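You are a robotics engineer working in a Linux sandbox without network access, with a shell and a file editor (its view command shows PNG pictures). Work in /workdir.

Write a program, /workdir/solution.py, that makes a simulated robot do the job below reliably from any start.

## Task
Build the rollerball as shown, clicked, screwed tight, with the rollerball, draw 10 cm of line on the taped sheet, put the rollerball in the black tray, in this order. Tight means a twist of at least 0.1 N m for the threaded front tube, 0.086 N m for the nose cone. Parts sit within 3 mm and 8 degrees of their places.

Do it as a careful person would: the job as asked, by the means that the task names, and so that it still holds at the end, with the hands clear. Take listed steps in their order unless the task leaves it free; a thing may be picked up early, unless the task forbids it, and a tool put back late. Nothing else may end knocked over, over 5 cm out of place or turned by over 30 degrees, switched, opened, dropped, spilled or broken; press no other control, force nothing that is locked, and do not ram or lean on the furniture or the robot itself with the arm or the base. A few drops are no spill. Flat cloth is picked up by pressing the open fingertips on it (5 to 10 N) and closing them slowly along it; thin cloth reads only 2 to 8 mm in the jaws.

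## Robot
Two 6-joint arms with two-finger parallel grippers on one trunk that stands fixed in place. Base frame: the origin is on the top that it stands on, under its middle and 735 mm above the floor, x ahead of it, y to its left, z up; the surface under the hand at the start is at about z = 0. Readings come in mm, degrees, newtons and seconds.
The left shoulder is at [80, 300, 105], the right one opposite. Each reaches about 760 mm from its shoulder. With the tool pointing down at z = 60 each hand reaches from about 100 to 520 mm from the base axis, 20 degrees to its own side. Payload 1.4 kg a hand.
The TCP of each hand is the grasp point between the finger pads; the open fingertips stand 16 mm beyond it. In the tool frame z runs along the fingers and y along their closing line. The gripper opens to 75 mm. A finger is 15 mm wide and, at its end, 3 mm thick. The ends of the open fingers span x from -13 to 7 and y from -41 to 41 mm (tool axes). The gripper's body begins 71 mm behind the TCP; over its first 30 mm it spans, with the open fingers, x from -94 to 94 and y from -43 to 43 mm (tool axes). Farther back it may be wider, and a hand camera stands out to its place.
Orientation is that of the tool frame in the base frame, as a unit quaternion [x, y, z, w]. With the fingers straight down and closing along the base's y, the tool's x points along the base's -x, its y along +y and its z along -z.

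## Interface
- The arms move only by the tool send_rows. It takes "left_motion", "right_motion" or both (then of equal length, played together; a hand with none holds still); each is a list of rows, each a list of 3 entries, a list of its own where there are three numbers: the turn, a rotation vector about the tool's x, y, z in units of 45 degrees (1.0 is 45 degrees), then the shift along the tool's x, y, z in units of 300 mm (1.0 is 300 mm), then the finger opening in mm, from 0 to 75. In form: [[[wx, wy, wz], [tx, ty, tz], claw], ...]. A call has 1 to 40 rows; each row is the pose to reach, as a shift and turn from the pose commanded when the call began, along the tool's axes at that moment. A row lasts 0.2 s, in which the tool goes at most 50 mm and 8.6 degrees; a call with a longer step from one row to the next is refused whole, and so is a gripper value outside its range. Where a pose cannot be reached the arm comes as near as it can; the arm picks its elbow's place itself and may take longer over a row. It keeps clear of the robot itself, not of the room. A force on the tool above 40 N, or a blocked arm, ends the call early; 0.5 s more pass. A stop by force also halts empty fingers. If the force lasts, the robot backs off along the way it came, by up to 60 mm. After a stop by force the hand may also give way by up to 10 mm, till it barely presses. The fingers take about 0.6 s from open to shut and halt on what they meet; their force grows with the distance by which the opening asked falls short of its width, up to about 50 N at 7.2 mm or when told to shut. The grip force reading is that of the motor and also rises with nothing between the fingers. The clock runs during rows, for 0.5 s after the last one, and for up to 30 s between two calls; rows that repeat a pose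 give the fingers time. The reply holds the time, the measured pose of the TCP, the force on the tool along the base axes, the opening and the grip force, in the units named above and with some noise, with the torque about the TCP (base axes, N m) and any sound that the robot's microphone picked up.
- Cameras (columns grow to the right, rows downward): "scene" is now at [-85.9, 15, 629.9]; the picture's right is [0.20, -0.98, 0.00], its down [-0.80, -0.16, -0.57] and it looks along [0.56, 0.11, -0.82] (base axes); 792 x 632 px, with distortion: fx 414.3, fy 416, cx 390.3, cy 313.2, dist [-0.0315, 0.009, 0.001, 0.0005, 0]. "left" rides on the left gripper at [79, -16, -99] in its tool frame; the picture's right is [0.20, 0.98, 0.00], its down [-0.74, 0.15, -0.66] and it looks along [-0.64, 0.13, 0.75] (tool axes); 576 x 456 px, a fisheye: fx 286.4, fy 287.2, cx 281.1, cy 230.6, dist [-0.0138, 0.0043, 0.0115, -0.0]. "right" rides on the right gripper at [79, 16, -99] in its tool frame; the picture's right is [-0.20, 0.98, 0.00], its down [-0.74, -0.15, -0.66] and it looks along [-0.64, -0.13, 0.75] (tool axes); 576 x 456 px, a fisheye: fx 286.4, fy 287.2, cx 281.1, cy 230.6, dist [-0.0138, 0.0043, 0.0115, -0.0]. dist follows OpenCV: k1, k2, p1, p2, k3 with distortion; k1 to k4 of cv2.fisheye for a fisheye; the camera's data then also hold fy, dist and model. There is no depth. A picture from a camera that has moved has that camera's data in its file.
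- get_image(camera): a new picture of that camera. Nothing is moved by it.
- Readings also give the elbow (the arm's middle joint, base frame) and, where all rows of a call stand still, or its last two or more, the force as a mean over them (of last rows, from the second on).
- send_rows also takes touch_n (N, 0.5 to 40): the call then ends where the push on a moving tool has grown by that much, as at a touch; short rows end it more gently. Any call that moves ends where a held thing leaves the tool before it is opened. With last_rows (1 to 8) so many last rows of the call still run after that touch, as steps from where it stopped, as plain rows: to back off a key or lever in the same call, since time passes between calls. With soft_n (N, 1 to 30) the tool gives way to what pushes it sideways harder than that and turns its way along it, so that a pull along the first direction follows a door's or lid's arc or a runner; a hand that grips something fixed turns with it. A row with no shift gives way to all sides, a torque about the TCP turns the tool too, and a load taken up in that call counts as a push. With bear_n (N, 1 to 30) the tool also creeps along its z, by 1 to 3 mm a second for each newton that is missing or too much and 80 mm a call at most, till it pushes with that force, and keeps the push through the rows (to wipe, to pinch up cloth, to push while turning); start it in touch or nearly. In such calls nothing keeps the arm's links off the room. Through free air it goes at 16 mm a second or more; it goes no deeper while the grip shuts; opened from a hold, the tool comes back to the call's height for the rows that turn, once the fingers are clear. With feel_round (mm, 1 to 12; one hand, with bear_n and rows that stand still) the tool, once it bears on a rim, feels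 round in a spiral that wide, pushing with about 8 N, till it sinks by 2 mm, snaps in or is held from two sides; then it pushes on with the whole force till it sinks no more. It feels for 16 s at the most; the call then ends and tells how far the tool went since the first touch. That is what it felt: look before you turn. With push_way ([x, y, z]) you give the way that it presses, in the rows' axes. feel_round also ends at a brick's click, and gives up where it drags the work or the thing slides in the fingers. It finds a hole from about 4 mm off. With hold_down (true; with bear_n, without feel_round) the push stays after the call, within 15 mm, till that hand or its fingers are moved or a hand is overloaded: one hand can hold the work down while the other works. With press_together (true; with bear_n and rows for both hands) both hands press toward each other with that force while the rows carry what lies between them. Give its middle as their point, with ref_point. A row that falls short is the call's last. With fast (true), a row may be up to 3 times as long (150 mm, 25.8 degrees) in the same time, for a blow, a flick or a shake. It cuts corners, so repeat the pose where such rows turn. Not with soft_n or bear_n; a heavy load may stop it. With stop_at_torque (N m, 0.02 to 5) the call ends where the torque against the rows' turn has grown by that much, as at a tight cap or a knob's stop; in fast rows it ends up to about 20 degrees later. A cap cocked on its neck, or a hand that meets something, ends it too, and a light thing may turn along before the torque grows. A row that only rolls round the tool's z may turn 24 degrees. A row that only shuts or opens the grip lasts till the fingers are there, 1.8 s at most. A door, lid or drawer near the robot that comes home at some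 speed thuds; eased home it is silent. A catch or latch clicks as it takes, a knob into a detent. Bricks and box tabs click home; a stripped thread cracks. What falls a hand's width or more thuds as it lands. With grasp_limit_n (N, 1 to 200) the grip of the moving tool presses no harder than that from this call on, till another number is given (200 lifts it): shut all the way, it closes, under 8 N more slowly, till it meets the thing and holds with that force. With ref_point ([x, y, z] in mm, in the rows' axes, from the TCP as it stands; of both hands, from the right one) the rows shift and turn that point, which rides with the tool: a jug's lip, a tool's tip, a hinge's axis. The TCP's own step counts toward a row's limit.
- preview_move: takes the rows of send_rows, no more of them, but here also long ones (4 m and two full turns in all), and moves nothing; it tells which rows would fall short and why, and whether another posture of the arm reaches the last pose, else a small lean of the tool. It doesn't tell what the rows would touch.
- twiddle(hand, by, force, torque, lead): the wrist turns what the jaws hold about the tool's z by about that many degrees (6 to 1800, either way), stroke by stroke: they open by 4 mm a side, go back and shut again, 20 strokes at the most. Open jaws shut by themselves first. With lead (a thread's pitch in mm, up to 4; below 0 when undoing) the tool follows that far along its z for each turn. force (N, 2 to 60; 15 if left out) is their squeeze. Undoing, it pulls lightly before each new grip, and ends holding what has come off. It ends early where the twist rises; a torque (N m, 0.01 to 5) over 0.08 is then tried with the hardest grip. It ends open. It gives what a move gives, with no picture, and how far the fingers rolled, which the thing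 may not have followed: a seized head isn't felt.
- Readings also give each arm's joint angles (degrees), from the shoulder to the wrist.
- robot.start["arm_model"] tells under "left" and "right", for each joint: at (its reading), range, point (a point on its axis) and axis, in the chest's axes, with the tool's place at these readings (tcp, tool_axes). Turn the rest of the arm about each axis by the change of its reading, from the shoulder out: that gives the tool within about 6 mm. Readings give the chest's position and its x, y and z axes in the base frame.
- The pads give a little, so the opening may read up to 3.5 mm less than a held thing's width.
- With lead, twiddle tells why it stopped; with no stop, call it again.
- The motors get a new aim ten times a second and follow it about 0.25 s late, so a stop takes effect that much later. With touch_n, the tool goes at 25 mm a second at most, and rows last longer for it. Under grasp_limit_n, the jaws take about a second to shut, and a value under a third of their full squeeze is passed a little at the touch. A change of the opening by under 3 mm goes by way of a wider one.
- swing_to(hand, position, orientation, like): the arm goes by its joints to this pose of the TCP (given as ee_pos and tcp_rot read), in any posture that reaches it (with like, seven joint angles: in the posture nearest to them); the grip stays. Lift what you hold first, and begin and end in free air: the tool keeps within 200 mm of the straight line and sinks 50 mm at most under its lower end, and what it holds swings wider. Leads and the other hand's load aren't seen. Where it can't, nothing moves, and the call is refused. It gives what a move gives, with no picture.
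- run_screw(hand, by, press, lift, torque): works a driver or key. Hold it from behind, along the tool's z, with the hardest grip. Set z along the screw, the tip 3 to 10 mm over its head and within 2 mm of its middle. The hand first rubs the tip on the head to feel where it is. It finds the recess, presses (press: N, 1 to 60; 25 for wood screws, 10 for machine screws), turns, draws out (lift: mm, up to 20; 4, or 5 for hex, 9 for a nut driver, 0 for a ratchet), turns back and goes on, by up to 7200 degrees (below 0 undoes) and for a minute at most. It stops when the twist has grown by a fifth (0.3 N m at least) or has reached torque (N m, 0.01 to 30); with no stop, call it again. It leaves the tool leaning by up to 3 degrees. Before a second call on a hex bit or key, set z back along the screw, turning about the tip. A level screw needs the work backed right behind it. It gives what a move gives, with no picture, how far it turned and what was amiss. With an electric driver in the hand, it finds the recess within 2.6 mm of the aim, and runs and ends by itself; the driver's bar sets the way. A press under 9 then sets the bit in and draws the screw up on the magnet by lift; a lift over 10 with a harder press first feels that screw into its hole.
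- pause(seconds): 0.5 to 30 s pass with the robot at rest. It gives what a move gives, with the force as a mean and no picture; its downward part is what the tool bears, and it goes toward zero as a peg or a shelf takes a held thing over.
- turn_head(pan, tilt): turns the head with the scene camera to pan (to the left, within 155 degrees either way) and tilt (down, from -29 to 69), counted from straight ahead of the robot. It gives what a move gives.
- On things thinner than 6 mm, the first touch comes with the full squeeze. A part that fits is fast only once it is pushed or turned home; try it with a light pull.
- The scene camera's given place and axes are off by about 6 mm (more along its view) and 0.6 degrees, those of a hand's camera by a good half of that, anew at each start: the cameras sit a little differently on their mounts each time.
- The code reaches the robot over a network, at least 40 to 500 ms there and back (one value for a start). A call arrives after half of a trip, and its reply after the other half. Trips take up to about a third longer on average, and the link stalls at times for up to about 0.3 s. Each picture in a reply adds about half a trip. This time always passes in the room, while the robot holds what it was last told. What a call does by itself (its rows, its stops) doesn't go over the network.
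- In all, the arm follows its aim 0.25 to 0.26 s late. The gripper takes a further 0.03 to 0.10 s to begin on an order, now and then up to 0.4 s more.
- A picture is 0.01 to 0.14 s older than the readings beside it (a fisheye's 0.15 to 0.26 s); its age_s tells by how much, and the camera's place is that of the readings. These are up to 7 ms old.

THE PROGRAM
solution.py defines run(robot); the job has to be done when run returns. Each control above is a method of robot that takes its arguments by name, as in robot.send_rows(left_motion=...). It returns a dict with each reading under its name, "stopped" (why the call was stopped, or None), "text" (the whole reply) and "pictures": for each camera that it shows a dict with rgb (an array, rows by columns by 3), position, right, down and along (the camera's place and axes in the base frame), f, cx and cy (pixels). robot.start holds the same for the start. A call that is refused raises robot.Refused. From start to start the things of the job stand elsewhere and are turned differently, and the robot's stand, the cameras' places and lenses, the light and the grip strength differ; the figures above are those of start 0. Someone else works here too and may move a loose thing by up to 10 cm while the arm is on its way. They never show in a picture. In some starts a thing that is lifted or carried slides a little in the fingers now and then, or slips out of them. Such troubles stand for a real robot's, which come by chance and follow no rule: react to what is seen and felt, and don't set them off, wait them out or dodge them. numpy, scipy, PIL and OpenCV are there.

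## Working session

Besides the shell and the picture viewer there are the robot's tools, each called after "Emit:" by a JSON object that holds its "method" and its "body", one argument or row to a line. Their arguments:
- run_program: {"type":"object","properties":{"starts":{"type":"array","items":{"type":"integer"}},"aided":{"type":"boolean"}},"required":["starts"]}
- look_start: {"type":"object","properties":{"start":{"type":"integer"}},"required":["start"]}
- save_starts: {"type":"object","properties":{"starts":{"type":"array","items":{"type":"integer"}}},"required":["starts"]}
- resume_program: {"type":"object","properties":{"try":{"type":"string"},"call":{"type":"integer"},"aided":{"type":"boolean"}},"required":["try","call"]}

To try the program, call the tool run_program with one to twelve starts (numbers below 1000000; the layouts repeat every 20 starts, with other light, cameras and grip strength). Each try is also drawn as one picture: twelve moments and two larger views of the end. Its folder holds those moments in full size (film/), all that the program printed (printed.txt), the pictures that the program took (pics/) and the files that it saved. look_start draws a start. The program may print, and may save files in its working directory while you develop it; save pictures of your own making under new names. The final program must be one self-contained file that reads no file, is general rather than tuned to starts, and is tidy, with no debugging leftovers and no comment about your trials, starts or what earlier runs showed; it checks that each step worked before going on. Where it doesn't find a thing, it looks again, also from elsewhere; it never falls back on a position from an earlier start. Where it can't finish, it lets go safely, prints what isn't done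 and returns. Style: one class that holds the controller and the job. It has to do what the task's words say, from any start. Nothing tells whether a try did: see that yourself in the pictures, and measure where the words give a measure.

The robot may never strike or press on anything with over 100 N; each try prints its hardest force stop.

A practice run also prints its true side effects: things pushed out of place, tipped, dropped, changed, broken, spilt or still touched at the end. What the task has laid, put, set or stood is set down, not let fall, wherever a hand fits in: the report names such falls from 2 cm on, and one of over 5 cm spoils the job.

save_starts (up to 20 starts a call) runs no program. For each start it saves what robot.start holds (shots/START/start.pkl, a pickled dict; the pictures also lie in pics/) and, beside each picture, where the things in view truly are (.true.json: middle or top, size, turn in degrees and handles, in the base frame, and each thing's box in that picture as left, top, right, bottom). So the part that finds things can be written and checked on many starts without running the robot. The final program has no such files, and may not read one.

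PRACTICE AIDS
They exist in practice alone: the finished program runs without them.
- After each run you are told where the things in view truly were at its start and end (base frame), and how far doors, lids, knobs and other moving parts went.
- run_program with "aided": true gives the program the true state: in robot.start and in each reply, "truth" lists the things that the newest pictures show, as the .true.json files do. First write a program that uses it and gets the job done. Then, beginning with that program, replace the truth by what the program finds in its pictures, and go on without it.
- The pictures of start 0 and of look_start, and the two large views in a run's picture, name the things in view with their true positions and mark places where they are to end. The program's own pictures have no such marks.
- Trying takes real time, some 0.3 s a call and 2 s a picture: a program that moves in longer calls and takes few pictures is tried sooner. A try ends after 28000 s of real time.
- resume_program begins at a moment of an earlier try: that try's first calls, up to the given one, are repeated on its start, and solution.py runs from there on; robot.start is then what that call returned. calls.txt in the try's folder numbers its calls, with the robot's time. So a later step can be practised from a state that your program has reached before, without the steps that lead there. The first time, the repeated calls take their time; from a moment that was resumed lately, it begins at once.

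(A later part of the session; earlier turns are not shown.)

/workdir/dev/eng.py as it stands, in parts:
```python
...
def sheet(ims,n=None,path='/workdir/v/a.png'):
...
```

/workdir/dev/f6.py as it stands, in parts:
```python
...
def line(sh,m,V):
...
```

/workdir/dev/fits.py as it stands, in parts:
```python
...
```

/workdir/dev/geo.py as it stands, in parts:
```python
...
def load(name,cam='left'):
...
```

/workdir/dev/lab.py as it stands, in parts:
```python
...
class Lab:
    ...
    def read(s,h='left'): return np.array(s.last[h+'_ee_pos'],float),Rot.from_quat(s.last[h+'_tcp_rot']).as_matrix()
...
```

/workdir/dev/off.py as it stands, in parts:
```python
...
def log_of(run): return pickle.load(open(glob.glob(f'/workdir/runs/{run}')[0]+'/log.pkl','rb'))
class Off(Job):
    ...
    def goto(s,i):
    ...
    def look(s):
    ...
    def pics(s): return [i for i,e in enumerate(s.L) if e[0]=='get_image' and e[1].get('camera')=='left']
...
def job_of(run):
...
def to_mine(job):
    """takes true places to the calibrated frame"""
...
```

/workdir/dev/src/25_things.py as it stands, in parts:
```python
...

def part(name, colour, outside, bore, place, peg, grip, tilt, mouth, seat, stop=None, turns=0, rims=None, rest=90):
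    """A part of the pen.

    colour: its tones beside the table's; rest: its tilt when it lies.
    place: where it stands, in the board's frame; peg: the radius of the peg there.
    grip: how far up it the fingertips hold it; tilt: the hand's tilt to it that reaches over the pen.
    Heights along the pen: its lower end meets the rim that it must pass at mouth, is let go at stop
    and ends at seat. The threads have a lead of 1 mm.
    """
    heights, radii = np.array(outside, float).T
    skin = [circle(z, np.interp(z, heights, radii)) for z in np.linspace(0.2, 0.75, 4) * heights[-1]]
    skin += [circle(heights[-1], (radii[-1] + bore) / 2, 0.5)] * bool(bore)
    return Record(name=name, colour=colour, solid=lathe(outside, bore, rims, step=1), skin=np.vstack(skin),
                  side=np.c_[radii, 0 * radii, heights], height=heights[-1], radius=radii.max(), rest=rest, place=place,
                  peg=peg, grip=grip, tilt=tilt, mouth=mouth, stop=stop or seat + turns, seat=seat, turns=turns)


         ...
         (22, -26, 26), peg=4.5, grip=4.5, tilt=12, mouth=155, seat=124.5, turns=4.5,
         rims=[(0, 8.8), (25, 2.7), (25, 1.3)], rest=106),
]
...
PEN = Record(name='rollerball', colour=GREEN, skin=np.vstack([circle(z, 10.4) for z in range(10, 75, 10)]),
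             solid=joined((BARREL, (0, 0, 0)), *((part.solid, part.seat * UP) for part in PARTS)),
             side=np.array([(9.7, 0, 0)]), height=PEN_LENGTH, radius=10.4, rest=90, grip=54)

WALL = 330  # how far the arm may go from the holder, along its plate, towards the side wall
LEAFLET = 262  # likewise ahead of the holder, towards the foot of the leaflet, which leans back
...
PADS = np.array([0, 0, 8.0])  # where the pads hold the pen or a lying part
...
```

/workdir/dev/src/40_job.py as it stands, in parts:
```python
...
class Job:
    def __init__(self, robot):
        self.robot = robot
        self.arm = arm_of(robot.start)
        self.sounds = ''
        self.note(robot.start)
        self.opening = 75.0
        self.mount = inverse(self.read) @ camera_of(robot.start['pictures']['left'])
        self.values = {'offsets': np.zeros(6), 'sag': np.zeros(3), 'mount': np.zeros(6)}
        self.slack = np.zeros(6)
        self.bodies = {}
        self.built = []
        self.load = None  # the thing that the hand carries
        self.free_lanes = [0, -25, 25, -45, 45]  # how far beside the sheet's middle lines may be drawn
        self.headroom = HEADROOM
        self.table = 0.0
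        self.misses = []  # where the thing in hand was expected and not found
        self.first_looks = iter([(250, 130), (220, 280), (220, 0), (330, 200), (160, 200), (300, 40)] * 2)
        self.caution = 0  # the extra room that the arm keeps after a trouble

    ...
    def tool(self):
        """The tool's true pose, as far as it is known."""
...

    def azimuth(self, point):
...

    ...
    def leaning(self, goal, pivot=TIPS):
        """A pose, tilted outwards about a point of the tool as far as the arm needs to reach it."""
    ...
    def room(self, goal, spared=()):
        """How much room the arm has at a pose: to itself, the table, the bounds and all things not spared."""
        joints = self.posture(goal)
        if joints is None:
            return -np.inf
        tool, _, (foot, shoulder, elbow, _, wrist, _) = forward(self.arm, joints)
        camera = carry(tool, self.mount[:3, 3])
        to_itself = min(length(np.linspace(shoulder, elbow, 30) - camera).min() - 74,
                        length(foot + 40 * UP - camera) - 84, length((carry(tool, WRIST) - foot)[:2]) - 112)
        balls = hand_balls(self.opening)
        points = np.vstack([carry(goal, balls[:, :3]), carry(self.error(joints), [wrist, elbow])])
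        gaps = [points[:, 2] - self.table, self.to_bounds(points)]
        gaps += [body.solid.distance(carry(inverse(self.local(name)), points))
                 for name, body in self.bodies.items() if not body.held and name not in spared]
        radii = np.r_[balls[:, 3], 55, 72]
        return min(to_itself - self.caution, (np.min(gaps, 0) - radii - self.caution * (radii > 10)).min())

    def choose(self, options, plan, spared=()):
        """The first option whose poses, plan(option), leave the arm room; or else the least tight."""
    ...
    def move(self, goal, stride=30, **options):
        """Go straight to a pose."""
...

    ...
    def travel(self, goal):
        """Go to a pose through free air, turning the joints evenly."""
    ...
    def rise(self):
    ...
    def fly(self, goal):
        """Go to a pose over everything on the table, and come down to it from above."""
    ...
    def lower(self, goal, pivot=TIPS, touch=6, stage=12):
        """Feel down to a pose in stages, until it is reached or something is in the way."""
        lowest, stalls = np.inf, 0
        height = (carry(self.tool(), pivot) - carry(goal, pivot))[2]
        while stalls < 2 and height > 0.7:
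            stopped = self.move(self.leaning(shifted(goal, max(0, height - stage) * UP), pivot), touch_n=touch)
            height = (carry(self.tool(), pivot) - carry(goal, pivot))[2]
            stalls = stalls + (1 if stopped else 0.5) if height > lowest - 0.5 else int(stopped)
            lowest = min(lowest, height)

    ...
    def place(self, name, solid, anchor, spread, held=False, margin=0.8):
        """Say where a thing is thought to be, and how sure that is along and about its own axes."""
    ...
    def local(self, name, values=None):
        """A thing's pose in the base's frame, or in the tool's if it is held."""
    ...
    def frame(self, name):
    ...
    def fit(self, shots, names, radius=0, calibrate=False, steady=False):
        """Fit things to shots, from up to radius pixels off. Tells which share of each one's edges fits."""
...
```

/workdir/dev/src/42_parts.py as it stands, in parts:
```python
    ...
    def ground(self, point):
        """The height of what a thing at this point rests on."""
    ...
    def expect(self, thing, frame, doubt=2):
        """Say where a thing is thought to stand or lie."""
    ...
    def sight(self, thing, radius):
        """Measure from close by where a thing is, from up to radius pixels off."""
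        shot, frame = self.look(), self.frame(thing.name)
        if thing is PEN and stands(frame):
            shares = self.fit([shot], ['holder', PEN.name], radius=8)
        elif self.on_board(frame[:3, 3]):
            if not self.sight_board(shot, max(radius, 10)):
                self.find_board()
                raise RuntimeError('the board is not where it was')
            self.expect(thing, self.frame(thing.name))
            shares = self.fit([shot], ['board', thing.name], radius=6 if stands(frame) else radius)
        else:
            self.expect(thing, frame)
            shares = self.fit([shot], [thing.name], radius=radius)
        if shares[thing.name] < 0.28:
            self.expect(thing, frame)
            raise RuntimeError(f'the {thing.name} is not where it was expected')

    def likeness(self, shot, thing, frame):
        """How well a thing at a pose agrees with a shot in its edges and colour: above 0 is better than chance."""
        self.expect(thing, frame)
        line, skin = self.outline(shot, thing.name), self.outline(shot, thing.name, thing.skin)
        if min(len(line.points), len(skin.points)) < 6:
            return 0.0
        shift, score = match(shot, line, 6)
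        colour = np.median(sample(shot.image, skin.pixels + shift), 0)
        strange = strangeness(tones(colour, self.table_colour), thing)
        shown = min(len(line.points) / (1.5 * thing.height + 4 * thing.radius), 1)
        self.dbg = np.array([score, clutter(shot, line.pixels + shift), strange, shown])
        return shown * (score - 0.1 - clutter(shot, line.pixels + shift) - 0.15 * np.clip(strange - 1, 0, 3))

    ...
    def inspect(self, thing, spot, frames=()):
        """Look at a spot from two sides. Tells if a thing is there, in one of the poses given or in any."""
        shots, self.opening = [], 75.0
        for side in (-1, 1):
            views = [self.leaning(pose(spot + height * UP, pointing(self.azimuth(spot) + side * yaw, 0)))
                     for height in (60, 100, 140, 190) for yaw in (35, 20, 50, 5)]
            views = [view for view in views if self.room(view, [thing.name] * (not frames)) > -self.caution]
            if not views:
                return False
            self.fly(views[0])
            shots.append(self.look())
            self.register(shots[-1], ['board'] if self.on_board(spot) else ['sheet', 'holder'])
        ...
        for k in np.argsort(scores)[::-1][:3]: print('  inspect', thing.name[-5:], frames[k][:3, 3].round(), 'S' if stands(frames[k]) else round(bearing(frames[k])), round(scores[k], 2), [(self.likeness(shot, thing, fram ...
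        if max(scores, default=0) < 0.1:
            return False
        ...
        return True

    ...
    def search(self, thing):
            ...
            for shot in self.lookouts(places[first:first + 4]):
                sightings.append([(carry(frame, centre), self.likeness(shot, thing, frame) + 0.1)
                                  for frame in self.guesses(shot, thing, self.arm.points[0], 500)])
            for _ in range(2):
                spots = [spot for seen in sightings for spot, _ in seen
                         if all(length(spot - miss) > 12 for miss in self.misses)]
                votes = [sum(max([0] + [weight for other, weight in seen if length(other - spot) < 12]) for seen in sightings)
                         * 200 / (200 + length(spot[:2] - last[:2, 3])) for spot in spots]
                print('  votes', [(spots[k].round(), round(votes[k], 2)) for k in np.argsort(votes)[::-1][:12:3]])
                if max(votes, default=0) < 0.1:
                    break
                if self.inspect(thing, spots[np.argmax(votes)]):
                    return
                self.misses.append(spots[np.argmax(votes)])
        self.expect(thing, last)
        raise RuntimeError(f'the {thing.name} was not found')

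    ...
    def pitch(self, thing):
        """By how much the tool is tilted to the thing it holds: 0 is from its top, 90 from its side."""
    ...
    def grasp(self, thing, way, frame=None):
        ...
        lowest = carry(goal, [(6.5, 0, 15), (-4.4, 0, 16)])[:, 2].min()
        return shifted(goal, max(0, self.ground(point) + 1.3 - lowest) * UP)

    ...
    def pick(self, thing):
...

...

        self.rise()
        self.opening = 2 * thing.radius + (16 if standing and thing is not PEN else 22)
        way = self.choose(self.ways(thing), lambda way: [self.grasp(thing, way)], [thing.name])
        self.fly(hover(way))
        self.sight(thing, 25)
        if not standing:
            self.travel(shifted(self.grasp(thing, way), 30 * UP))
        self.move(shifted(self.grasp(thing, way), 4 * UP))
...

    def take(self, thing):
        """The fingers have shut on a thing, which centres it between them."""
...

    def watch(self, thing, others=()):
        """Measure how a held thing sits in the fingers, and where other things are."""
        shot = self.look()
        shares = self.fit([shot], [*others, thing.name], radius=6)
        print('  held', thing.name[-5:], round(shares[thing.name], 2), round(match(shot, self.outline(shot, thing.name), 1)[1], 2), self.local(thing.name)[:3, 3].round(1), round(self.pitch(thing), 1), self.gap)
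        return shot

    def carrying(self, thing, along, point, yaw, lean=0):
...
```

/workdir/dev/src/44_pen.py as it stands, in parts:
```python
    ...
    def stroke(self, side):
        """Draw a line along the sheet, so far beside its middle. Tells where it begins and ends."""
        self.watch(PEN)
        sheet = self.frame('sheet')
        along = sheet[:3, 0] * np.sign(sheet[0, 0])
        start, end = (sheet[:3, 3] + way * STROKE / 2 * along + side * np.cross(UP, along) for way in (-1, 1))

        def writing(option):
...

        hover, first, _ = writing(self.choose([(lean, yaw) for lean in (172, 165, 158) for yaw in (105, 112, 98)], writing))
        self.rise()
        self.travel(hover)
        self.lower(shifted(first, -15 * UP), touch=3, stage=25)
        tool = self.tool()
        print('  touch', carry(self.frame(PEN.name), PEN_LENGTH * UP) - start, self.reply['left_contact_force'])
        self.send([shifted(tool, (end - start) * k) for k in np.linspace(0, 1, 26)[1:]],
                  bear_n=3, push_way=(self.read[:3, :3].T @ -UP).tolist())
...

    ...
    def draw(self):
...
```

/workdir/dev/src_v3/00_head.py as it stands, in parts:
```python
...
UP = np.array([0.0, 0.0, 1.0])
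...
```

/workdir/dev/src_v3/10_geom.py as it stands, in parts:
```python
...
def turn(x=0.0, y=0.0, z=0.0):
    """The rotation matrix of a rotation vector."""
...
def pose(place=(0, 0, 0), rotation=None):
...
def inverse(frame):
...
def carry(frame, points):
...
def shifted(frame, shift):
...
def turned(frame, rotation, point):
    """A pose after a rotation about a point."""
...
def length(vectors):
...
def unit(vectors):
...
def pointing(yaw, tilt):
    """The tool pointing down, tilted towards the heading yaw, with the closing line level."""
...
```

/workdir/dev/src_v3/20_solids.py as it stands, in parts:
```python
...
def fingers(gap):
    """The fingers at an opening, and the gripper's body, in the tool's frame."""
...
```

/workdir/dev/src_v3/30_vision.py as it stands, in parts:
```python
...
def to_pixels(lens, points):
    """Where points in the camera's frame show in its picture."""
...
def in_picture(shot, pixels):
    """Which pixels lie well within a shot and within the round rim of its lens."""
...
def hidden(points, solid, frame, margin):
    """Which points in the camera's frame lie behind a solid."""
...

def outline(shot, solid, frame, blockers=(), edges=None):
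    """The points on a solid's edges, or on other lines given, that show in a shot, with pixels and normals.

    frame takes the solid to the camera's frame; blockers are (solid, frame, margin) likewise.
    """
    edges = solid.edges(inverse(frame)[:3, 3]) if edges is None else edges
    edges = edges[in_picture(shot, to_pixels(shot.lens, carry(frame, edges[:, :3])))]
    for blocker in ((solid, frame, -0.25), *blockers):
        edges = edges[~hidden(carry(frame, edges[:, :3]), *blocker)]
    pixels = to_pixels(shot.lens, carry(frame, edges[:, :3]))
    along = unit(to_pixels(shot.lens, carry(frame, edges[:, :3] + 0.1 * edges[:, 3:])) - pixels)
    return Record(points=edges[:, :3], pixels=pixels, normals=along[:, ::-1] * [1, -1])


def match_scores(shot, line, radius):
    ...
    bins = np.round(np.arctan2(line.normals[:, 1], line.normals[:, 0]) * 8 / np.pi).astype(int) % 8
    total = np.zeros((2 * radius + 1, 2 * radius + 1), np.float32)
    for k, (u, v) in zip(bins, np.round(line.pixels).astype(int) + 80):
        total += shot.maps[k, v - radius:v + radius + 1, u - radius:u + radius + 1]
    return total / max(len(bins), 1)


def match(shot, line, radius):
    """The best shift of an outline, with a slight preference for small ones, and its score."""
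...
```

```bash
cd /workdir/dev; python3 - <<'E'
from off import *
L=log_of(f'032_start318')
for i in range(368,393):
    n,kw,r=L[i]
    if n=='send_rows': print('  ',i,r['left_ee_pos'],r['left_contact_force'],r['left_finger_gap'],'touch' if 'touch_n' in kw else '','STOP' if r['stopped'] else '',r.get('heard') or '',round(kw['left_motion'][-1][1][2]*300,1))
    else: print('  ',i,[(t['centre'],t['tilt']) for t in r['truth'] if t['name'] in('rollerball','nose cone')])
E
python3 fits.py 032_start318 "[158,159,160,161,162,165]" 300 0.9 | tail -1
```

```text
   368 [268.2, 216.0, 61.1] [-1.6, -0.7, 0.8] 42.4 touch   2.3
   369 [268.2, 216.1, 59.6] [-2.2, 1.6, 0.3] 18.7    0.0
   370 [267.0, 216.4, 98.3] [0.2, 1.1, -2.0] 18.7    -24.2
   371 [([269.0, 211.0, 183.0], 1), ([268.0, 210.0, 91.0], 1)]
   372 [304.0, 109.8, 106.4] [-0.5, 1.6, -0.3] 18.7    24.0
   373 [303.9, 91.5, 94.7] [-1.2, 3.8, -0.2] 18.7    1.4
   374 [304.2, 91.6, 73.0] [-0.1, -1.0, -0.6] 18.7    18.4
   375 [303.4, 92.8, 42.5] [-0.7, -0.4, 0.8] 18.7 touch   23.2
   376 [304.6, 92.6, 26.0] [0.5, -0.2, -1.3] 18.7 touch STOP  19.4
   377 [304.9, 92.9, 25.9] [-0.1, -0.3, 0.8] 18.7 touch STOP  6.2
   378 [304.4, 92.2, 26.0] [-0.4, -1.4, -0.7] 31.5    0.0
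   379 [304.6, 94.2, 50.7] [-0.6, -0.4, -1.8] 31.5    -19.4
   380 [306.0, 92.2, 94.4] [-0.6, -0.5, -0.3] 31.5    -34.2
   381 [302.6, 97.0, 91.7] [-0.8, 0.3, -1.3] 42.6    4.6
   382 [304.0, 98.5, 78.7] [-0.4, -1.3, 0.7] 42.6    13.7
   383 [([251.0, 26.0, 11.0], 89), ([309.0, 97.0, 10.0], 89)]
   384 [309.5, 98.3, 46.8] [0.1, 0.2, 1.3] 42.6    30.5
   385 [307.9, 97.4, 22.3] [-0.8, 1.2, 0.8] 42.6    21.9
   386 [([251.0, 26.0, 11.0], 89), ([309.0, 97.0, 10.0], 89)]
   387 [308.8, 99.1, 21.8] [-1.2, 0.3, -0.4] 42.6    -1.4
   388 [309.1, 99.0, 19.6] [-0.4, 0.2, 0.8] 42.6 touch   2.6
   389 [307.6, 99.1, 18.1] [-1.1, 0.2, 0.9] 42.6 touch  thud 0.8
   390 [308.0, 98.7, 18.3] [-1.1, 0.5, 0.7] 19.3    0.0
   391 [309.4, 98.7, 56.3] [-0.6, -1.0, -1.5] 19.3    -34.4
   392 [([239.0, 12.0, 47.0], 90), ([296.0, 83.0, 48.0], 90)]
```

```bash
cd /workdir/dev; python3 - <<'E'
from off import *
L=log_of(f'032_start318')
ims=[cv2.resize((255*(L[i][2]['pictures']['left']['rgb'][::-1,::-1,::-1]/255)**.75).astype(np.uint8),None,fx=.9,fy=.9) for i in (383,386,392,399,401,406) if L[i][0]=='get_image']
print([i for i in range(380,len(L)) if L[i][0]=='get_image']); sheet(ims,3)
print(L[389][2]['text'][:900])
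E
grep valley ../runs/032_start318/out.txt
```

```text
[383, 386, 392, 401, 403, 406, 413]
time: 616.7
left_ee_pos: [307.6, 99.1, 18.1]
left_tcp_rot: [0.873, 0.409, -0.244, 0.101]
left_contact_force: [-1.1, 0.2, 0.9]
left_moment: [-0.02, 0.04, -0.04]
left_finger_gap: 42.6
left_gripper_force: 0.0
left_joint angles: [30.8, 18.5, 0.0, 108.3, 60.1, 60.0, -100.8]
left_elbow: [149.1, 247.1, 355.0]
right_ee_pos: [394.9, -296.6, 129.5]
right_tcp_rot: [0.0, 1.0, 0.002, -0.001]
right_contact_force: [1.6, 0.0, 0.3]
right_moment: [0.02, 0.01, 0.0]
right_finger_gap: 75.0
right_gripper_force: 0.1
right_joint angles: [0.4, 24.1, 0.0, 74.2, 81.7, 89.8, 0.4]
right_elbow: [188.1, -299.0, 346.0]
left joints allow a turn about the tool's z of: [10.0, -230.0]
chest position: [-0.1, -0.1, 104.9]
chest axes: [[1.0, 0.0, 0.0], [0.0, 1.0, 0.0], [0.0, 0.0, 1.0]]
head pan, tilt: [23.9, 46.4]
heard: thud
  valley [121 129 121 117  95  88 118 138 114 111 103 122 139  96  87  79 139  81 108 101  84 152  88 114  75 146 123   9   1   2   2   3   3   2   2   2   1   2   2   2]
```

View /workdir/v/a.png

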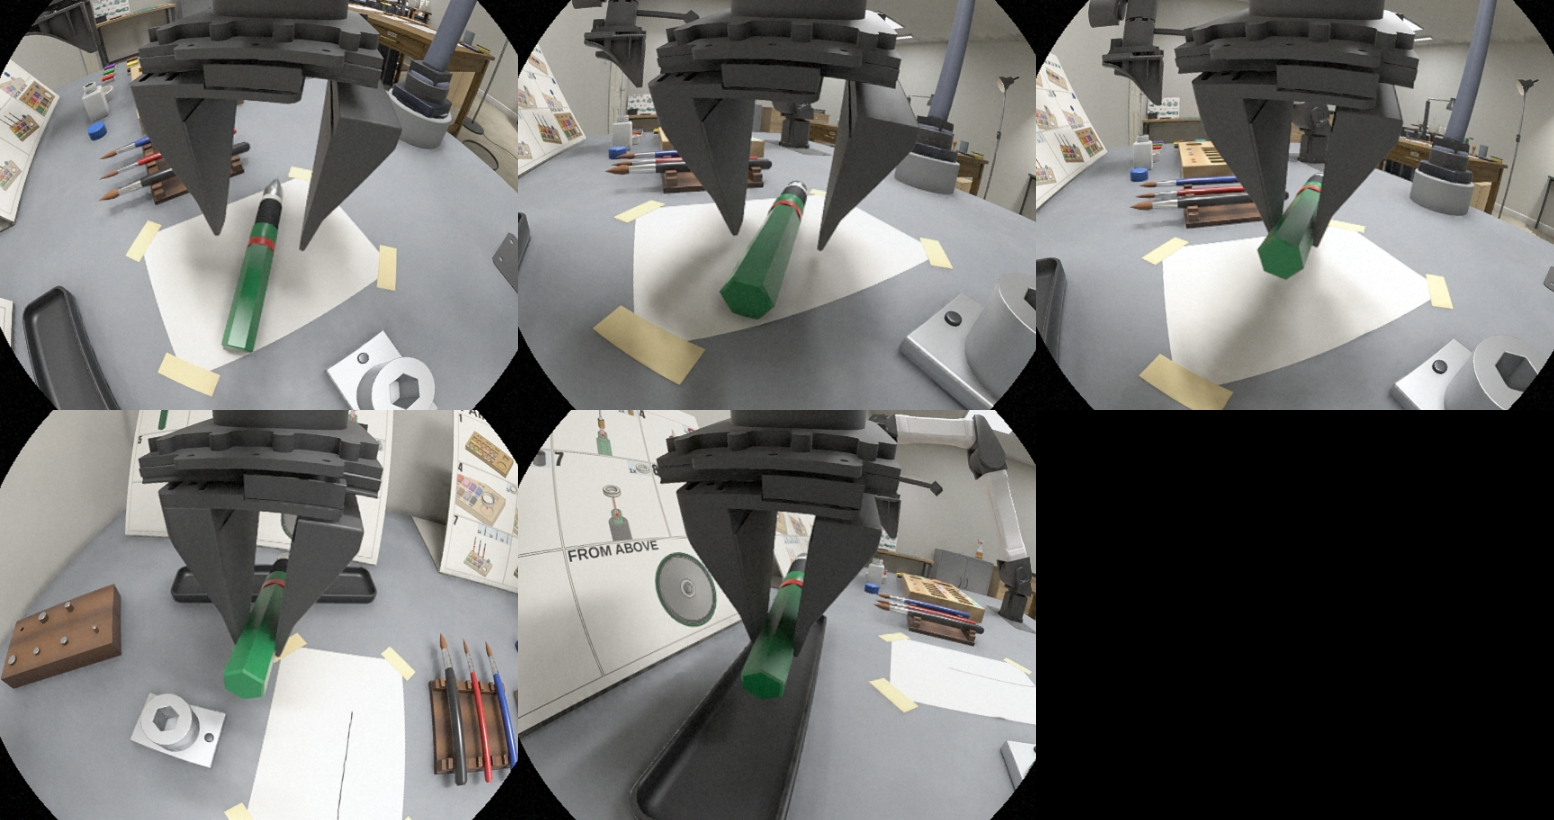

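```bash
cd /workdir/dev; python3 - <<'E'
from off import *
for run in sorted(glob.glob('../runs/032*'))+sorted(glob.glob('../runs/029*')):
    L=pickle.load(open(run+'/log.pkl','rb')); o=[]
    for i,(n,kw,r) in enumerate(L):
        h=r.get('heard')
        if h and 'snap' not in h: o.append(f"{i}:{h}(z{r['left_ee_pos'][2]:.0f},g{r['left_finger_gap']:.0f}{',touch' if 'touch_n' in kw else ''})")
    print(run[-3:],*o)
E
```

```text
300
301
303
305
306
307
308
312
313
316
318 389:thud(z18,g43,touch)
319
100
101
102
104
105
107
110
112
113
116
118
119 351:thud(z91,g0)
```

```bash
cd /workdir/dev; python3 - <<'E'
def rep(a,b):
    global s
    assert s.count(a)==1,(a,s.count(a)); s=s.replace(a,b)
p='src/30_vision.py'; s=open(p).read()
rep('''def outline(shot, solid, frame, blockers=(), edges=None):
    """The points on a solid's edges, or on other lines given, that show in a shot, with pixels and normals.

    frame takes the solid to the camera's frame; blockers are (solid, frame, margin) likewise.
    """
    edges = solid.edges(inverse(frame)[:3, 3]) if edges is None else edges
    edges = edges[in_picture(shot, to_pixels(shot.lens, carry(frame, edges[:, :3])))]
    for blocker in ((solid, frame, -0.25), *blockers):
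        edges = edges[~hidden(carry(frame, edges[:, :3]), *blocker)]
    pixels = to_pixels(shot.lens, carry(frame, edges[:, :3]))
    along = unit(to_pixels(shot.lens, carry(frame, edges[:, :3] + 0.1 * edges[:, 3:])) - pixels)
    return Record(points=edges[:, :3], pixels=pixels, normals=along[:, ::-1] * [1, -1])
''','''def project(shot, edges, frame):
    """Those edges that fall within a shot, with their pixels and normals. frame takes them to the camera's frame."""
    pixels = to_pixels(shot.lens, carry(frame, edges[:, :3]))
    along = unit(to_pixels(shot.lens, carry(frame, edges[:, :3] + 0.1 * edges[:, 3:])) - pixels)
    kept = in_picture(shot, pixels)
    return Record(edges=edges[kept], points=edges[kept, :3], pixels=pixels[kept], normals=along[kept, ::-1] * [1, -1])


def outline(shot, solid, frame, blockers=(), edges=None):
    """A solid's edges, or other lines on it, as far as they show past blockers (solid, frame, margin)."""
    edges = project(shot, solid.edges(inverse(frame)[:3, 3]) if edges is None else edges, frame).edges
    for blocker in ((solid, frame, -0.25), *blockers):
        edges = edges[~hidden(carry(frame, edges[:, :3]), *blocker)]
    return project(shot, edges, frame)
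''')
rep('''    total = np.zeros((2 * radius + 1, 2 * radius + 1), np.float32)
    for k, (u, v) in zip(bins, np.round(line.pixels).astype(int) + 80):
        total += shot.maps[k, v - radius:v + radius + 1, u - radius:u + radius + 1]
    return total / max(len(bins), 1)
''','''    u, v = np.round(line.pixels.T).astype(int) + 80 - radius
    windows = np.lib.stride_tricks.sliding_window_view(shot.maps, (2 * radius + 1,) * 2, (1, 2))
    return windows[bins, v, u].sum(0) / max(len(bins), 1)
''')
open(p,'w').write(s)
p='src/42_parts.py'; s=open(p).read()
rep('''        shot = self.look()
        shares = self.fit([shot], [*others, thing.name], radius=6)
''','''        shot = self.look()
        if thing is PEN:
            self.follow_slide(shot)
        shares = self.fit([shot], [*others, thing.name], radius=6)
''')
rep('''    def watch(self, thing, others=()):''','''    def follow_slide(self, shot):
        """Find how far the pen has slid along itself and swung in the fingers."""
        edges, held = self.outline(shot, PEN.name).edges, self.local(PEN.name)
        frames = [turned(held, turn(y=swing), PADS) @ pose(slide * UP)
                  for swing in range(-30, 31, 2) for slide in range(-30, 31, 2)]
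        eye = inverse(self.eye(self.values))
        scores = [match(shot, project(shot, edges, eye @ frame), 3)[1] for frame in frames]
        self.place(PEN.name, PEN.solid, frames[np.argmax(scores)], self.bodies[PEN.name].spread, held=True)

    def watch(self, thing, others=()):''')
open(p,'w').write(s)
E
cat > t18.py <<'E'
from off import *
import off,time
ims=[]
for run in sys.argv[1:]:
    job=job_of(run); M=to_mine(job); p=PEN; L=job.L
    for i in job.pics():
        j=i
        while L[j][0]=='get_image': j-=1
        if i<300 or not(16<L[j][2]['left_finger_gap']<20 and L[j][1]['left_motion'][-1][2]==0): continue
        T={t['name']:t for t in L[i][2]['truth']}
        if 'nose cone' not in T or 'rollerball' not in T: continue
        t=T['rollerball']
        if t['centre'][2]>75 and t['tilt']<10: pitch=55
        elif t['tilt']>10: pitch=120
        else: continue
        shot=job.goto(i); ax=job.tool()[:3,:3].T@M[:3,:3]@(np.array(T['nose cone']['centre'])-t['centre']); tp=np.degrees(np.arctan2(-ax[0],-ax[2]))%360
        out=[]; nom=pose(PADS,turn(y=180+pitch))@pose(-54*UP)
        for sw,sl in ((0,0),(15,0),(-15,15),(5,-20)):
            job.slack=np.zeros(6); shot=job.goto(i); t0=time.time()
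            job.expect(p,job.tool()@turned(nom,turn(y=sw),PADS)@pose(sl*UP)); job.take(p)
            job.i=i-1; so=sys.stdout; sys.stdout=open('/dev/null','w'); job.watch(p); sys.stdout=so
            g=carry(inverse(job.local(p.name)),PADS); out.append(f"{match(shot,job.outline(shot,p.name),1)[1]:.2f} a{job.pitch(p)%360-tp:.0f} g{g[2]:.0f},{g[0]:.0f} |")
        print(run[-3:],i,round(tp),*out,round(time.time()-t0,1),flush=True)
E
timeout 500 python3 t18.py 032_start318 032_start300 032_start301 > /tmp/a.txt 2>&1 & timeout 500 python3 t18.py 032_start305 032_start306 032_start308 > /tmp/b.txt 2>&1; wait; cat /tmp/a.txt /tmp/b.txt
```

```text
318 371 55 0.42 a-4 g54,-1 | 0.42 a-4 g54,-1 | 0.41 a-6 g54,-1 | 0.34 a-7 g60,-1 | 1.1
318 392 121 0.53 a-1 g30,-2 | 0.53 a-1 g30,-2 | 0.53 a-1 g31,-2 | 0.45 a-1 g40,-2 | 1.1
318 401 105 0.53 a1 g33,-2 | 0.53 a1 g33,-2 | 0.52 a1 g33,-2 | 0.40 a-0 g43,-0 | 1.1
318 403 104 0.61 a2 g33,-1 | 0.61 a2 g33,-1 | 0.60 a2 g33,-1 | 0.50 a1 g43,-0 | 1.1
318 406 104 0.53 a2 g33,-1 | 0.53 a2 g33,-2 | 0.53 a2 g33,-1 | 0.44 a1 g42,-1 | 1.1
300 325 55 0.41 a-6 g55,3 | 0.41 a-6 g55,3 | 0.39 a-6 g55,2 | 0.41 a-5 g54,-0 | 1.1
300 345 120 0.58 a0 g50,-2 | 0.58 a0 g50,-2 | 0.54 a-1 g50,-1 | 0.58 a0 g50,-2 | 1.0
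300 355 120 0.48 a0 g50,-2 | 0.48 a0 g50,-2 | 0.48 a0 g50,-2 | 0.48 a0 g50,-2 | 1.1
300 357 119 0.59 a1 g50,-2 | 0.58 a1 g50,-2 | 0.59 a1 g50,-2 | 0.59 a1 g50,-2 | 1.1
300 360 120 0.55 a1 g51,-2 | 0.53 a0 g52,-1 | 0.55 a1 g51,-2 | 0.53 a0 g52,-1 | 1.1
301 326 55 0.38 a-7 g54,2 | 0.38 a-7 g54,2 | 0.40 a-5 g53,-1 | 0.40 a-5 g53,-1 | 1.1
301 349 120 0.34 a4 g45,0 | 0.43 a1 g48,-3 | 0.40 a-1 g49,-2 | 0.34 a3 g46,-0 | 1.1
301 360 114 0.51 a2 g50,-1 | 0.51 a2 g50,-1 | 0.51 a2 g50,-1 | 0.47 a1 g54,-1 | 1.0
301 362 114 0.59 a2 g50,-1 | 0.59 a1 g51,-1 | 0.59 a1 g50,-1 | 0.59 a1 g51,-1 | 1.1
301 365 114 0.55 a2 g51,-0 | 0.55 a2 g51,-0 | 0.53 a3 g50,0 | 0.54 a2 g52,-0 | 1.1
305 334 54 0.40 a4 g55,1 | 0.42 a11 g54,-3 | 0.38 a2 g55,2 | 0.42 a11 g54,-3 | 1.1
305 360 120 0.55 a0 g53,-2 | 0.53 a-0 g55,-2 | 0.55 a0 g53,-2 | 0.55 a0 g53,-2 | 1.1
305 373 112 0.57 a1 g53,-2 | 0.57 a0 g53,-2 | 0.57 a0 g53,-2 | 0.57 a0 g53,-2 | 1.1
305 375 113 0.62 a0 g53,-2 | 0.42 a-5 g53,1 | 0.62 a0 g53,-2 | 0.62 a0 g53,-2 | 1.1
305 378 112 0.60 a1 g54,-2 | 0.60 a1 g54,-2 | 0.60 a1 g54,-2 | 0.60 a1 g54,-2 | 1.1
306 327 55 0.47 a3 g53,1 | 0.43 a0 g52,4 | 0.47 a3 g53,1 | 0.47 a3 g53,1 | 1.1
306 350 121 0.56 a-0 g51,-1 | 0.56 a-0 g51,-1 | 0.56 a-0 g51,-1 | 0.56 a-0 g51,-1 | 1.0
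306 360 120 0.45 a1 g52,-1 | 0.45 a1 g52,-1 | 0.45 a1 g52,-1 | 0.45 a1 g52,-1 | 1.1
306 362 120 0.58 a0 g52,-1 | 0.58 a0 g52,-1 | 0.58 a0 g52,-1 | 0.58 a0 g52,-1 | 1.1
306 365 120 0.53 a1 g52,-1 | 0.53 a1 g52,-1 | 0.53 a1 g52,-1 | 0.53 a1 g52,-1 | 1.0
308 355 55 0.44 a-4 g53,2 | 0.44 a-4 g53,2 | 0.44 a-3 g53,1 | 0.45 a-6 g53,3 | 1.1
308 376 121 0.56 a-0 g52,-2 | 0.60 a-0 g52,-2 | 0.59 a-0 g52,-2 | 0.60 a-0 g52,-2 | 1.0
308 386 120 0.47 a-0 g53,-1 | 0.49 a1 g53,-2 | 0.44 a-1 g55,-1 | 0.49 a1 g53,-2 | 1.0
308 388 120 0.57 a1 g53,-2 | 0.57 a1 g53,-2 | 0.57 a1 g53,-2 | 0.57 a1 g53,-2 | 1.1
308 391 120 0.54 a1 g54,-1 | 0.54 a1 g54,-1 | 0.54 a1 g54,-1 | 0.54 a1 g54,-1 | 1.1
```

```bash
cd /workdir/dev; cat > t25.py <<'E'
from off import *
ims=[]; p=PEN
for run,i in (('032_start300',325),('032_start301',326),('032_start305',334)):
    job=job_of(run); shot=job.goto(i); nom=pose(PADS,turn(y=235))@pose(-54*UP); job.expect(p,job.tool()@nom); job.take(p)
    ims.append(draw(shot,[(job.outline(shot,p.name).pixels,(0,0,255))],c=(300,270),w=(240,360),k=2))
sheet(ims,3)
E
python3 t25.py
```

```text
(no output)
```

View /workdir/v/a.png

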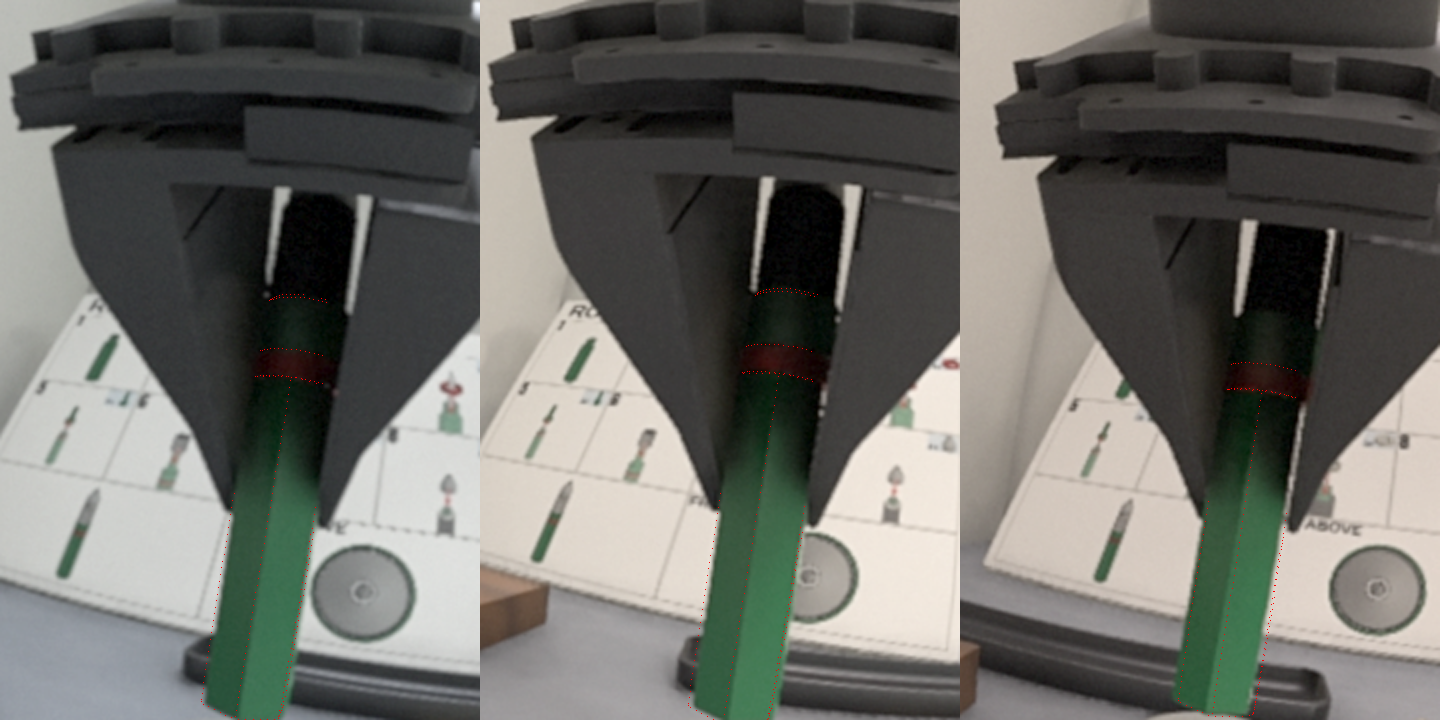

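```bash
cd /workdir/dev; python3 - <<'E'
def rep(a,b):
    global s
    assert s.count(a)==1,(a,s.count(a)); s=s.replace(a,b)
p='src/42_parts.py'; s=open(p).read()
rep('''        scores = [match(shot, project(shot, edges, eye @ frame), 3)[1] for frame in frames]
        self.place(PEN.name, PEN.solid, frames[np.argmax(scores)], self.bodies[PEN.name].spread, held=True)
''','''        now, *scores = (match(shot, project(shot, edges, eye @ frame), 3)[1] for frame in [held, *frames])
        best = frames[np.argmax(scores)] if max(scores) > now + 0.06 else held
        self.place(PEN.name, PEN.solid, best, (1.5, 0.5, 1.5, 1, 1, 0), held=True)
''')
# cone
rep("return shown * (score - 0.1 - clutter","return shown * (score + thing.faint - 0.1 - clutter")
rep("if max(scores, default=0) < 0.1:","if max(scores, default=0) < 0.07:")
rep("if shares[thing.name] < 0.28:","if shares[thing.name] < (0.18 if self.caution else 0.28):")
rep('''            views = [self.leaning(pose(spot + height * UP, pointing(self.azimuth(spot) + side * yaw, 0)))
                     for height in (60, 100, 140, 190) for yaw in (35, 20, 50, 5)]
            views = [view for view in views if self.room(view, [thing.name] * (not frames)) > -self.caution]
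            if not views:
                return False
            self.fly(views[0])
''','''            views = (self.leaning(pose(spot + (0, aside, height), pointing(self.azimuth(spot) + side * yaw, 0)))
                     for aside in (0, -35, -70) for height in (60, 100, 140, 190) for yaw in (35, 20, 50, 5))
            view = next((view for view in views if self.room(view, [thing.name] * (not frames)) > -self.caution), None)
            if view is None:
                return False
            self.fly(view)
''')
rep('''                spots = [spot for seen in sightings for spot, _ in seen
                         if all(length(spot - miss) > 12 for miss in self.misses)]
                votes = [sum(max([0] + [weight for other, weight in seen if length(other - spot) < 12]) for seen in sightings)
                         * 200 / (200 + length(spot[:2] - last[:2, 3])) for spot in spots]
''','''                spots = [spot for seen in sightings for spot, _ in seen]
                votes = [sum(max([0] + [weight for other, weight in seen if length(other - spot) < 12]) for seen in sightings)
                         * 200 / (200 + length(spot[:2] - last[:2, 3]))
                         * 0.3 ** sum(length(spot - other) < 20 for other in self.checked) for spot in spots]
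''')
rep('''                if self.inspect(thing, spots[np.argmax(votes)]):
                    return
                self.misses.append(spots[np.argmax(votes)])
''','''                self.checked.append(spots[np.argmax(votes)])
                if self.inspect(thing, self.checked[-1]):
                    return
''')
rep("self.likeness(shot, thing, frame) + 0.1)","self.likeness(shot, thing, frame) + 0.1 - thing.faint)")
# pen grip a little higher
rep('''        return shifted(goal, max(0, self.ground(point) + 1.3 - lowest) * UP)''','''        return shifted(goal, max(0, self.ground(point) + (2.5 if thing is PEN else 1.3) - lowest) * UP)''')
open(p,'w').write(s)

p='src/40_job.py'; s=open(p).read()
rep("self.misses = []  # where the thing in hand was expected and not found","self.checked = []  # the spots where the thing of this step has been looked for")
rep("if not body.held and name not in spared]","if not body.held and name not in ('sheet', *spared)]")
rep("radii = np.r_[balls[:, 3], 55, 72]","radii = np.r_[balls[:, 3], 44, 76]")
rep("stopped = self.move(self.leaning(shifted(goal, max(0, height - stage) * UP), pivot), touch_n=touch)",
    "step = self.leaning(shifted(goal, max(0, height - stage) * UP), pivot)\n            stopped = self.move(step, touch_n=touch + 3 * stalls)")
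open(p,'w').write(s)

p='src/25_things.py'; s=open(p).read()
rep("WALL = 330","WALL = 334")
rep("stop=None, turns=0, rims=None, rest=90):","stop=None, turns=0, rims=None, rest=90, faint=0):")
rep("    colour: its tones beside the table's; rest: its tilt when it lies.","    colour: its tones beside the table's; faint: how much less its edges show; rest: its tilt when it lies.")
rep("radius=radii.max(), rest=rest, place=place,","radius=radii.max(), rest=rest, faint=faint, place=place,")
rep("(25, 1.3)], rest=106),","(25, 1.3)], rest=106, faint=0.11),")
rep("radius=10.4, rest=90, grip=54)","radius=10.4, rest=90, faint=0, grip=54)")
open(p,'w').write(s)

p='src/49_run.py'; s=open(p).read()
rep("self.misses = []","self.checked = []")
open(p,'w').write(s)

p='src/44_pen.py'; s=open(p).read()
rep('''        self.watch(PEN)
        sheet = self.frame('sheet')
''','''        sheet = self.frame('sheet')
''')
rep('''        hover, first, _ = writing(self.choose([(lean, yaw) for lean in (172, 165, 158) for yaw in (105, 112, 98)], writing))
        self.rise()
        self.travel(hover)
        self.lower(shifted(first, -15 * UP), touch=3, stage=25)
''','''        self.rise()
        for _ in range(2):
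            self.watch(PEN)
            hover, first, _ = writing(self.choose([(lean, yaw) for lean in (172, 165, 158) for yaw in (105, 112, 98)], writing))
            self.travel(hover)
        self.lower(shifted(first, -15 * UP), touch=3, stage=25)
''')
rep("for k in np.linspace(0, 1, 26)[1:]],","for k in np.linspace(-0.12, 1, 29).clip(0)],")
open(p,'w').write(s)
E
grep -n "sheet" src/40_job.py | head -5; timeout 500 python3 t18.py 032_start318 032_start300 032_start301 > /tmp/a.txt 2>&1 & timeout 500 python3 t18.py 032_start305 032_start306 032_start308 > /tmp/b.txt 2>&1; wait; cat /tmp/a.txt /tmp/b.txt | awk '$3<60 || $1==318 || $1==301'; sed -n '/def send/,/return bool/p' src/40_job.py | head -8
```

```text
16:        self.free_lanes = [0, -25, 25, -45, 45]  # how far beside the sheet's middle lines may be drawn
79:                 for name, body in self.bodies.items() if not body.held and name not in ('sheet', *spared)]
235:                    if other not in (name, 'sheet', 'tray')]
297:    def register(self, shot, landmarks=('sheet', 'holder')):
318:    def spot_sheet(self, shot):
318 371 55 0.49 a-1 g54,-2 | 0.46 a-3 g54,-0 | 0.45 a-5 g54,1 | 0.35 a-6 g60,1 | 1.1
318 392 121 0.52 a-1 g31,-2 | 0.52 a-0 g30,-2 | 0.52 a-1 g32,-2 | 0.44 a-2 g42,-2 | 1.1
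318 401 105 0.55 a0 g32,-3 | 0.55 a0 g32,-2 | 0.55 a0 g32,-2 | 0.41 a-2 g42,-1 | 1.2
318 403 104 0.61 a1 g32,-2 | 0.62 a1 g32,-2 | 0.56 a-1 g38,-1 | 0.51 a-1 g42,-1 | 1.1
318 406 104 0.53 a1 g32,-2 | 0.54 a1 g32,-2 | 0.46 a0 g37,-1 | 0.43 a-0 g42,-1 | 1.1
300 325 55 0.46 a-1 g54,1 | 0.45 a-2 g54,2 | 0.40 a-15 g40,4 | 0.44 a-4 g54,2 | 1.1
301 326 55 0.45 a-1 g54,1 | 0.46 a-3 g54,1 | 0.40 a-15 g39,3 | 0.44 a-4 g54,2 | 1.1
301 349 120 0.41 a1 g52,-2 | 0.43 a1 g49,-2 | 0.39 a-1 g49,-1 | 0.40 a3 g44,-1 | 1.1
301 360 114 0.53 a1 g49,-2 | 0.53 a1 g49,-2 | 0.53 a1 g49,-2 | 0.49 a1 g52,-1 | 1.0
301 362 114 0.61 a1 g49,-2 | 0.61 a1 g50,-2 | 0.61 a1 g49,-2 | 0.61 a1 g50,-2 | 1.0
301 365 114 0.56 a2 g51,-1 | 0.56 a2 g51,-1 | 0.53 a3 g50,0 | 0.55 a2 g52,-0 | 1.0
305 334 54 0.50 a1 g54,-1 | 0.51 a4 g54,-2 | 0.50 a0 g54,-0 | 0.51 a4 g54,-2 | 1.1
306 327 55 0.50 a-0 g53,1 | 0.48 a-1 g53,2 | 0.50 a3 g53,1 | 0.50 a3 g53,1 | 1.1
308 355 55 0.49 a-0 g53,0 | 0.48 a-1 g53,1 | 0.42 a-15 g39,4 | 0.47 a-5 g53,3 | 1.1
    def send(self, poses, **options):
        """Lead the tool through true poses and let it come to rest. Tells if an option stopped it."""
        steps, joints, start = [np.eye(4)], self.joints, self.read
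        for goal in poses:
            joints = joints_for(self.arm, inverse(self.error(joints)) @ goal, joints)[0]
            steps += glide(steps[-1], inverse(self.error(joints) @ start) @ goal, 48, 8.4)
        self.command(steps[1:] + steps[-1:], **options)
        stopped = self.reply['stopped']
```

```bash
cd /workdir/dev; grep -B6 -m1 Trouble ../runs/032_start319/out.txt | cut -c1-150; grep -h "^  fit.*board 0.[0-3]" ../runs/032*/out.txt | cut -c1-100 | head; cat fits.py | head -20
```

```text
  held eight 0.68 0.64 [ 5.   0.  26.3] 11.4 8.4
  held eight 0.57 0.61 [ 5.   0.  26.3] 11.4 8.4
  fit29 c80 sheet 1.00 holder 0.89 rollerball 0.83 weight 0.07 slack [-0.06  0.07  0.06 -0.25  0.13 -0.04]
  held eight 0.07 0.0 [ 2.7  0.  28.7] 12.6 8.4
  eight [ 2.5  0.3 -2.1] [ 0.5  0.   0.3 -0.   0.2  0. ] 8.4
  fit30 c86 board 0.40 slack [-0.01  0.12  0.1   0.    0.08 -0.01]
Trouble: the board is not where it was.
"""python3 fits.py RUN|rp "[numbers]" [halfwidth [zoom [cy]]]"""
import sys,glob,cv2,numpy as np
d='/workdir/v/rp' if sys.argv[1]=='rp' else glob.glob(f'/workdir/runs/{sys.argv[1]}*')[0]
w=int(sys.argv[3]) if len(sys.argv)>3 else 0; k=float(sys.argv[4]) if len(sys.argv)>4 else (1 if w else .5); cy=int(sys.argv[5]) if len(sys.argv)>5 else 600
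ims=[]
for i in eval(sys.argv[2]):
    im=cv2.imread(f'{d}/fit_{i:03d}.jpg')
    if im is None: continue
    if w: y=min(cy-w,912-2*w); im=im[y:y+2*w,590-w:590+w]
    im=cv2.resize(im,None,fx=k,fy=k,interpolation=cv2.INTER_AREA if k<1 else cv2.INTER_NEAREST); cv2.putText(im,str(i),(4,18),0,.6,(0,255,255),2); ims.append(im)
n=max(1,1800//ims[0].shape[1])
while len(ims)%n and len(ims)>n: ims.append(ims[0]*0)
cv2.imwrite('/workdir/v/a.png',np.vstack([np.hstack(ims[i:i+n]) for i in range(0,len(ims),n)]))
```

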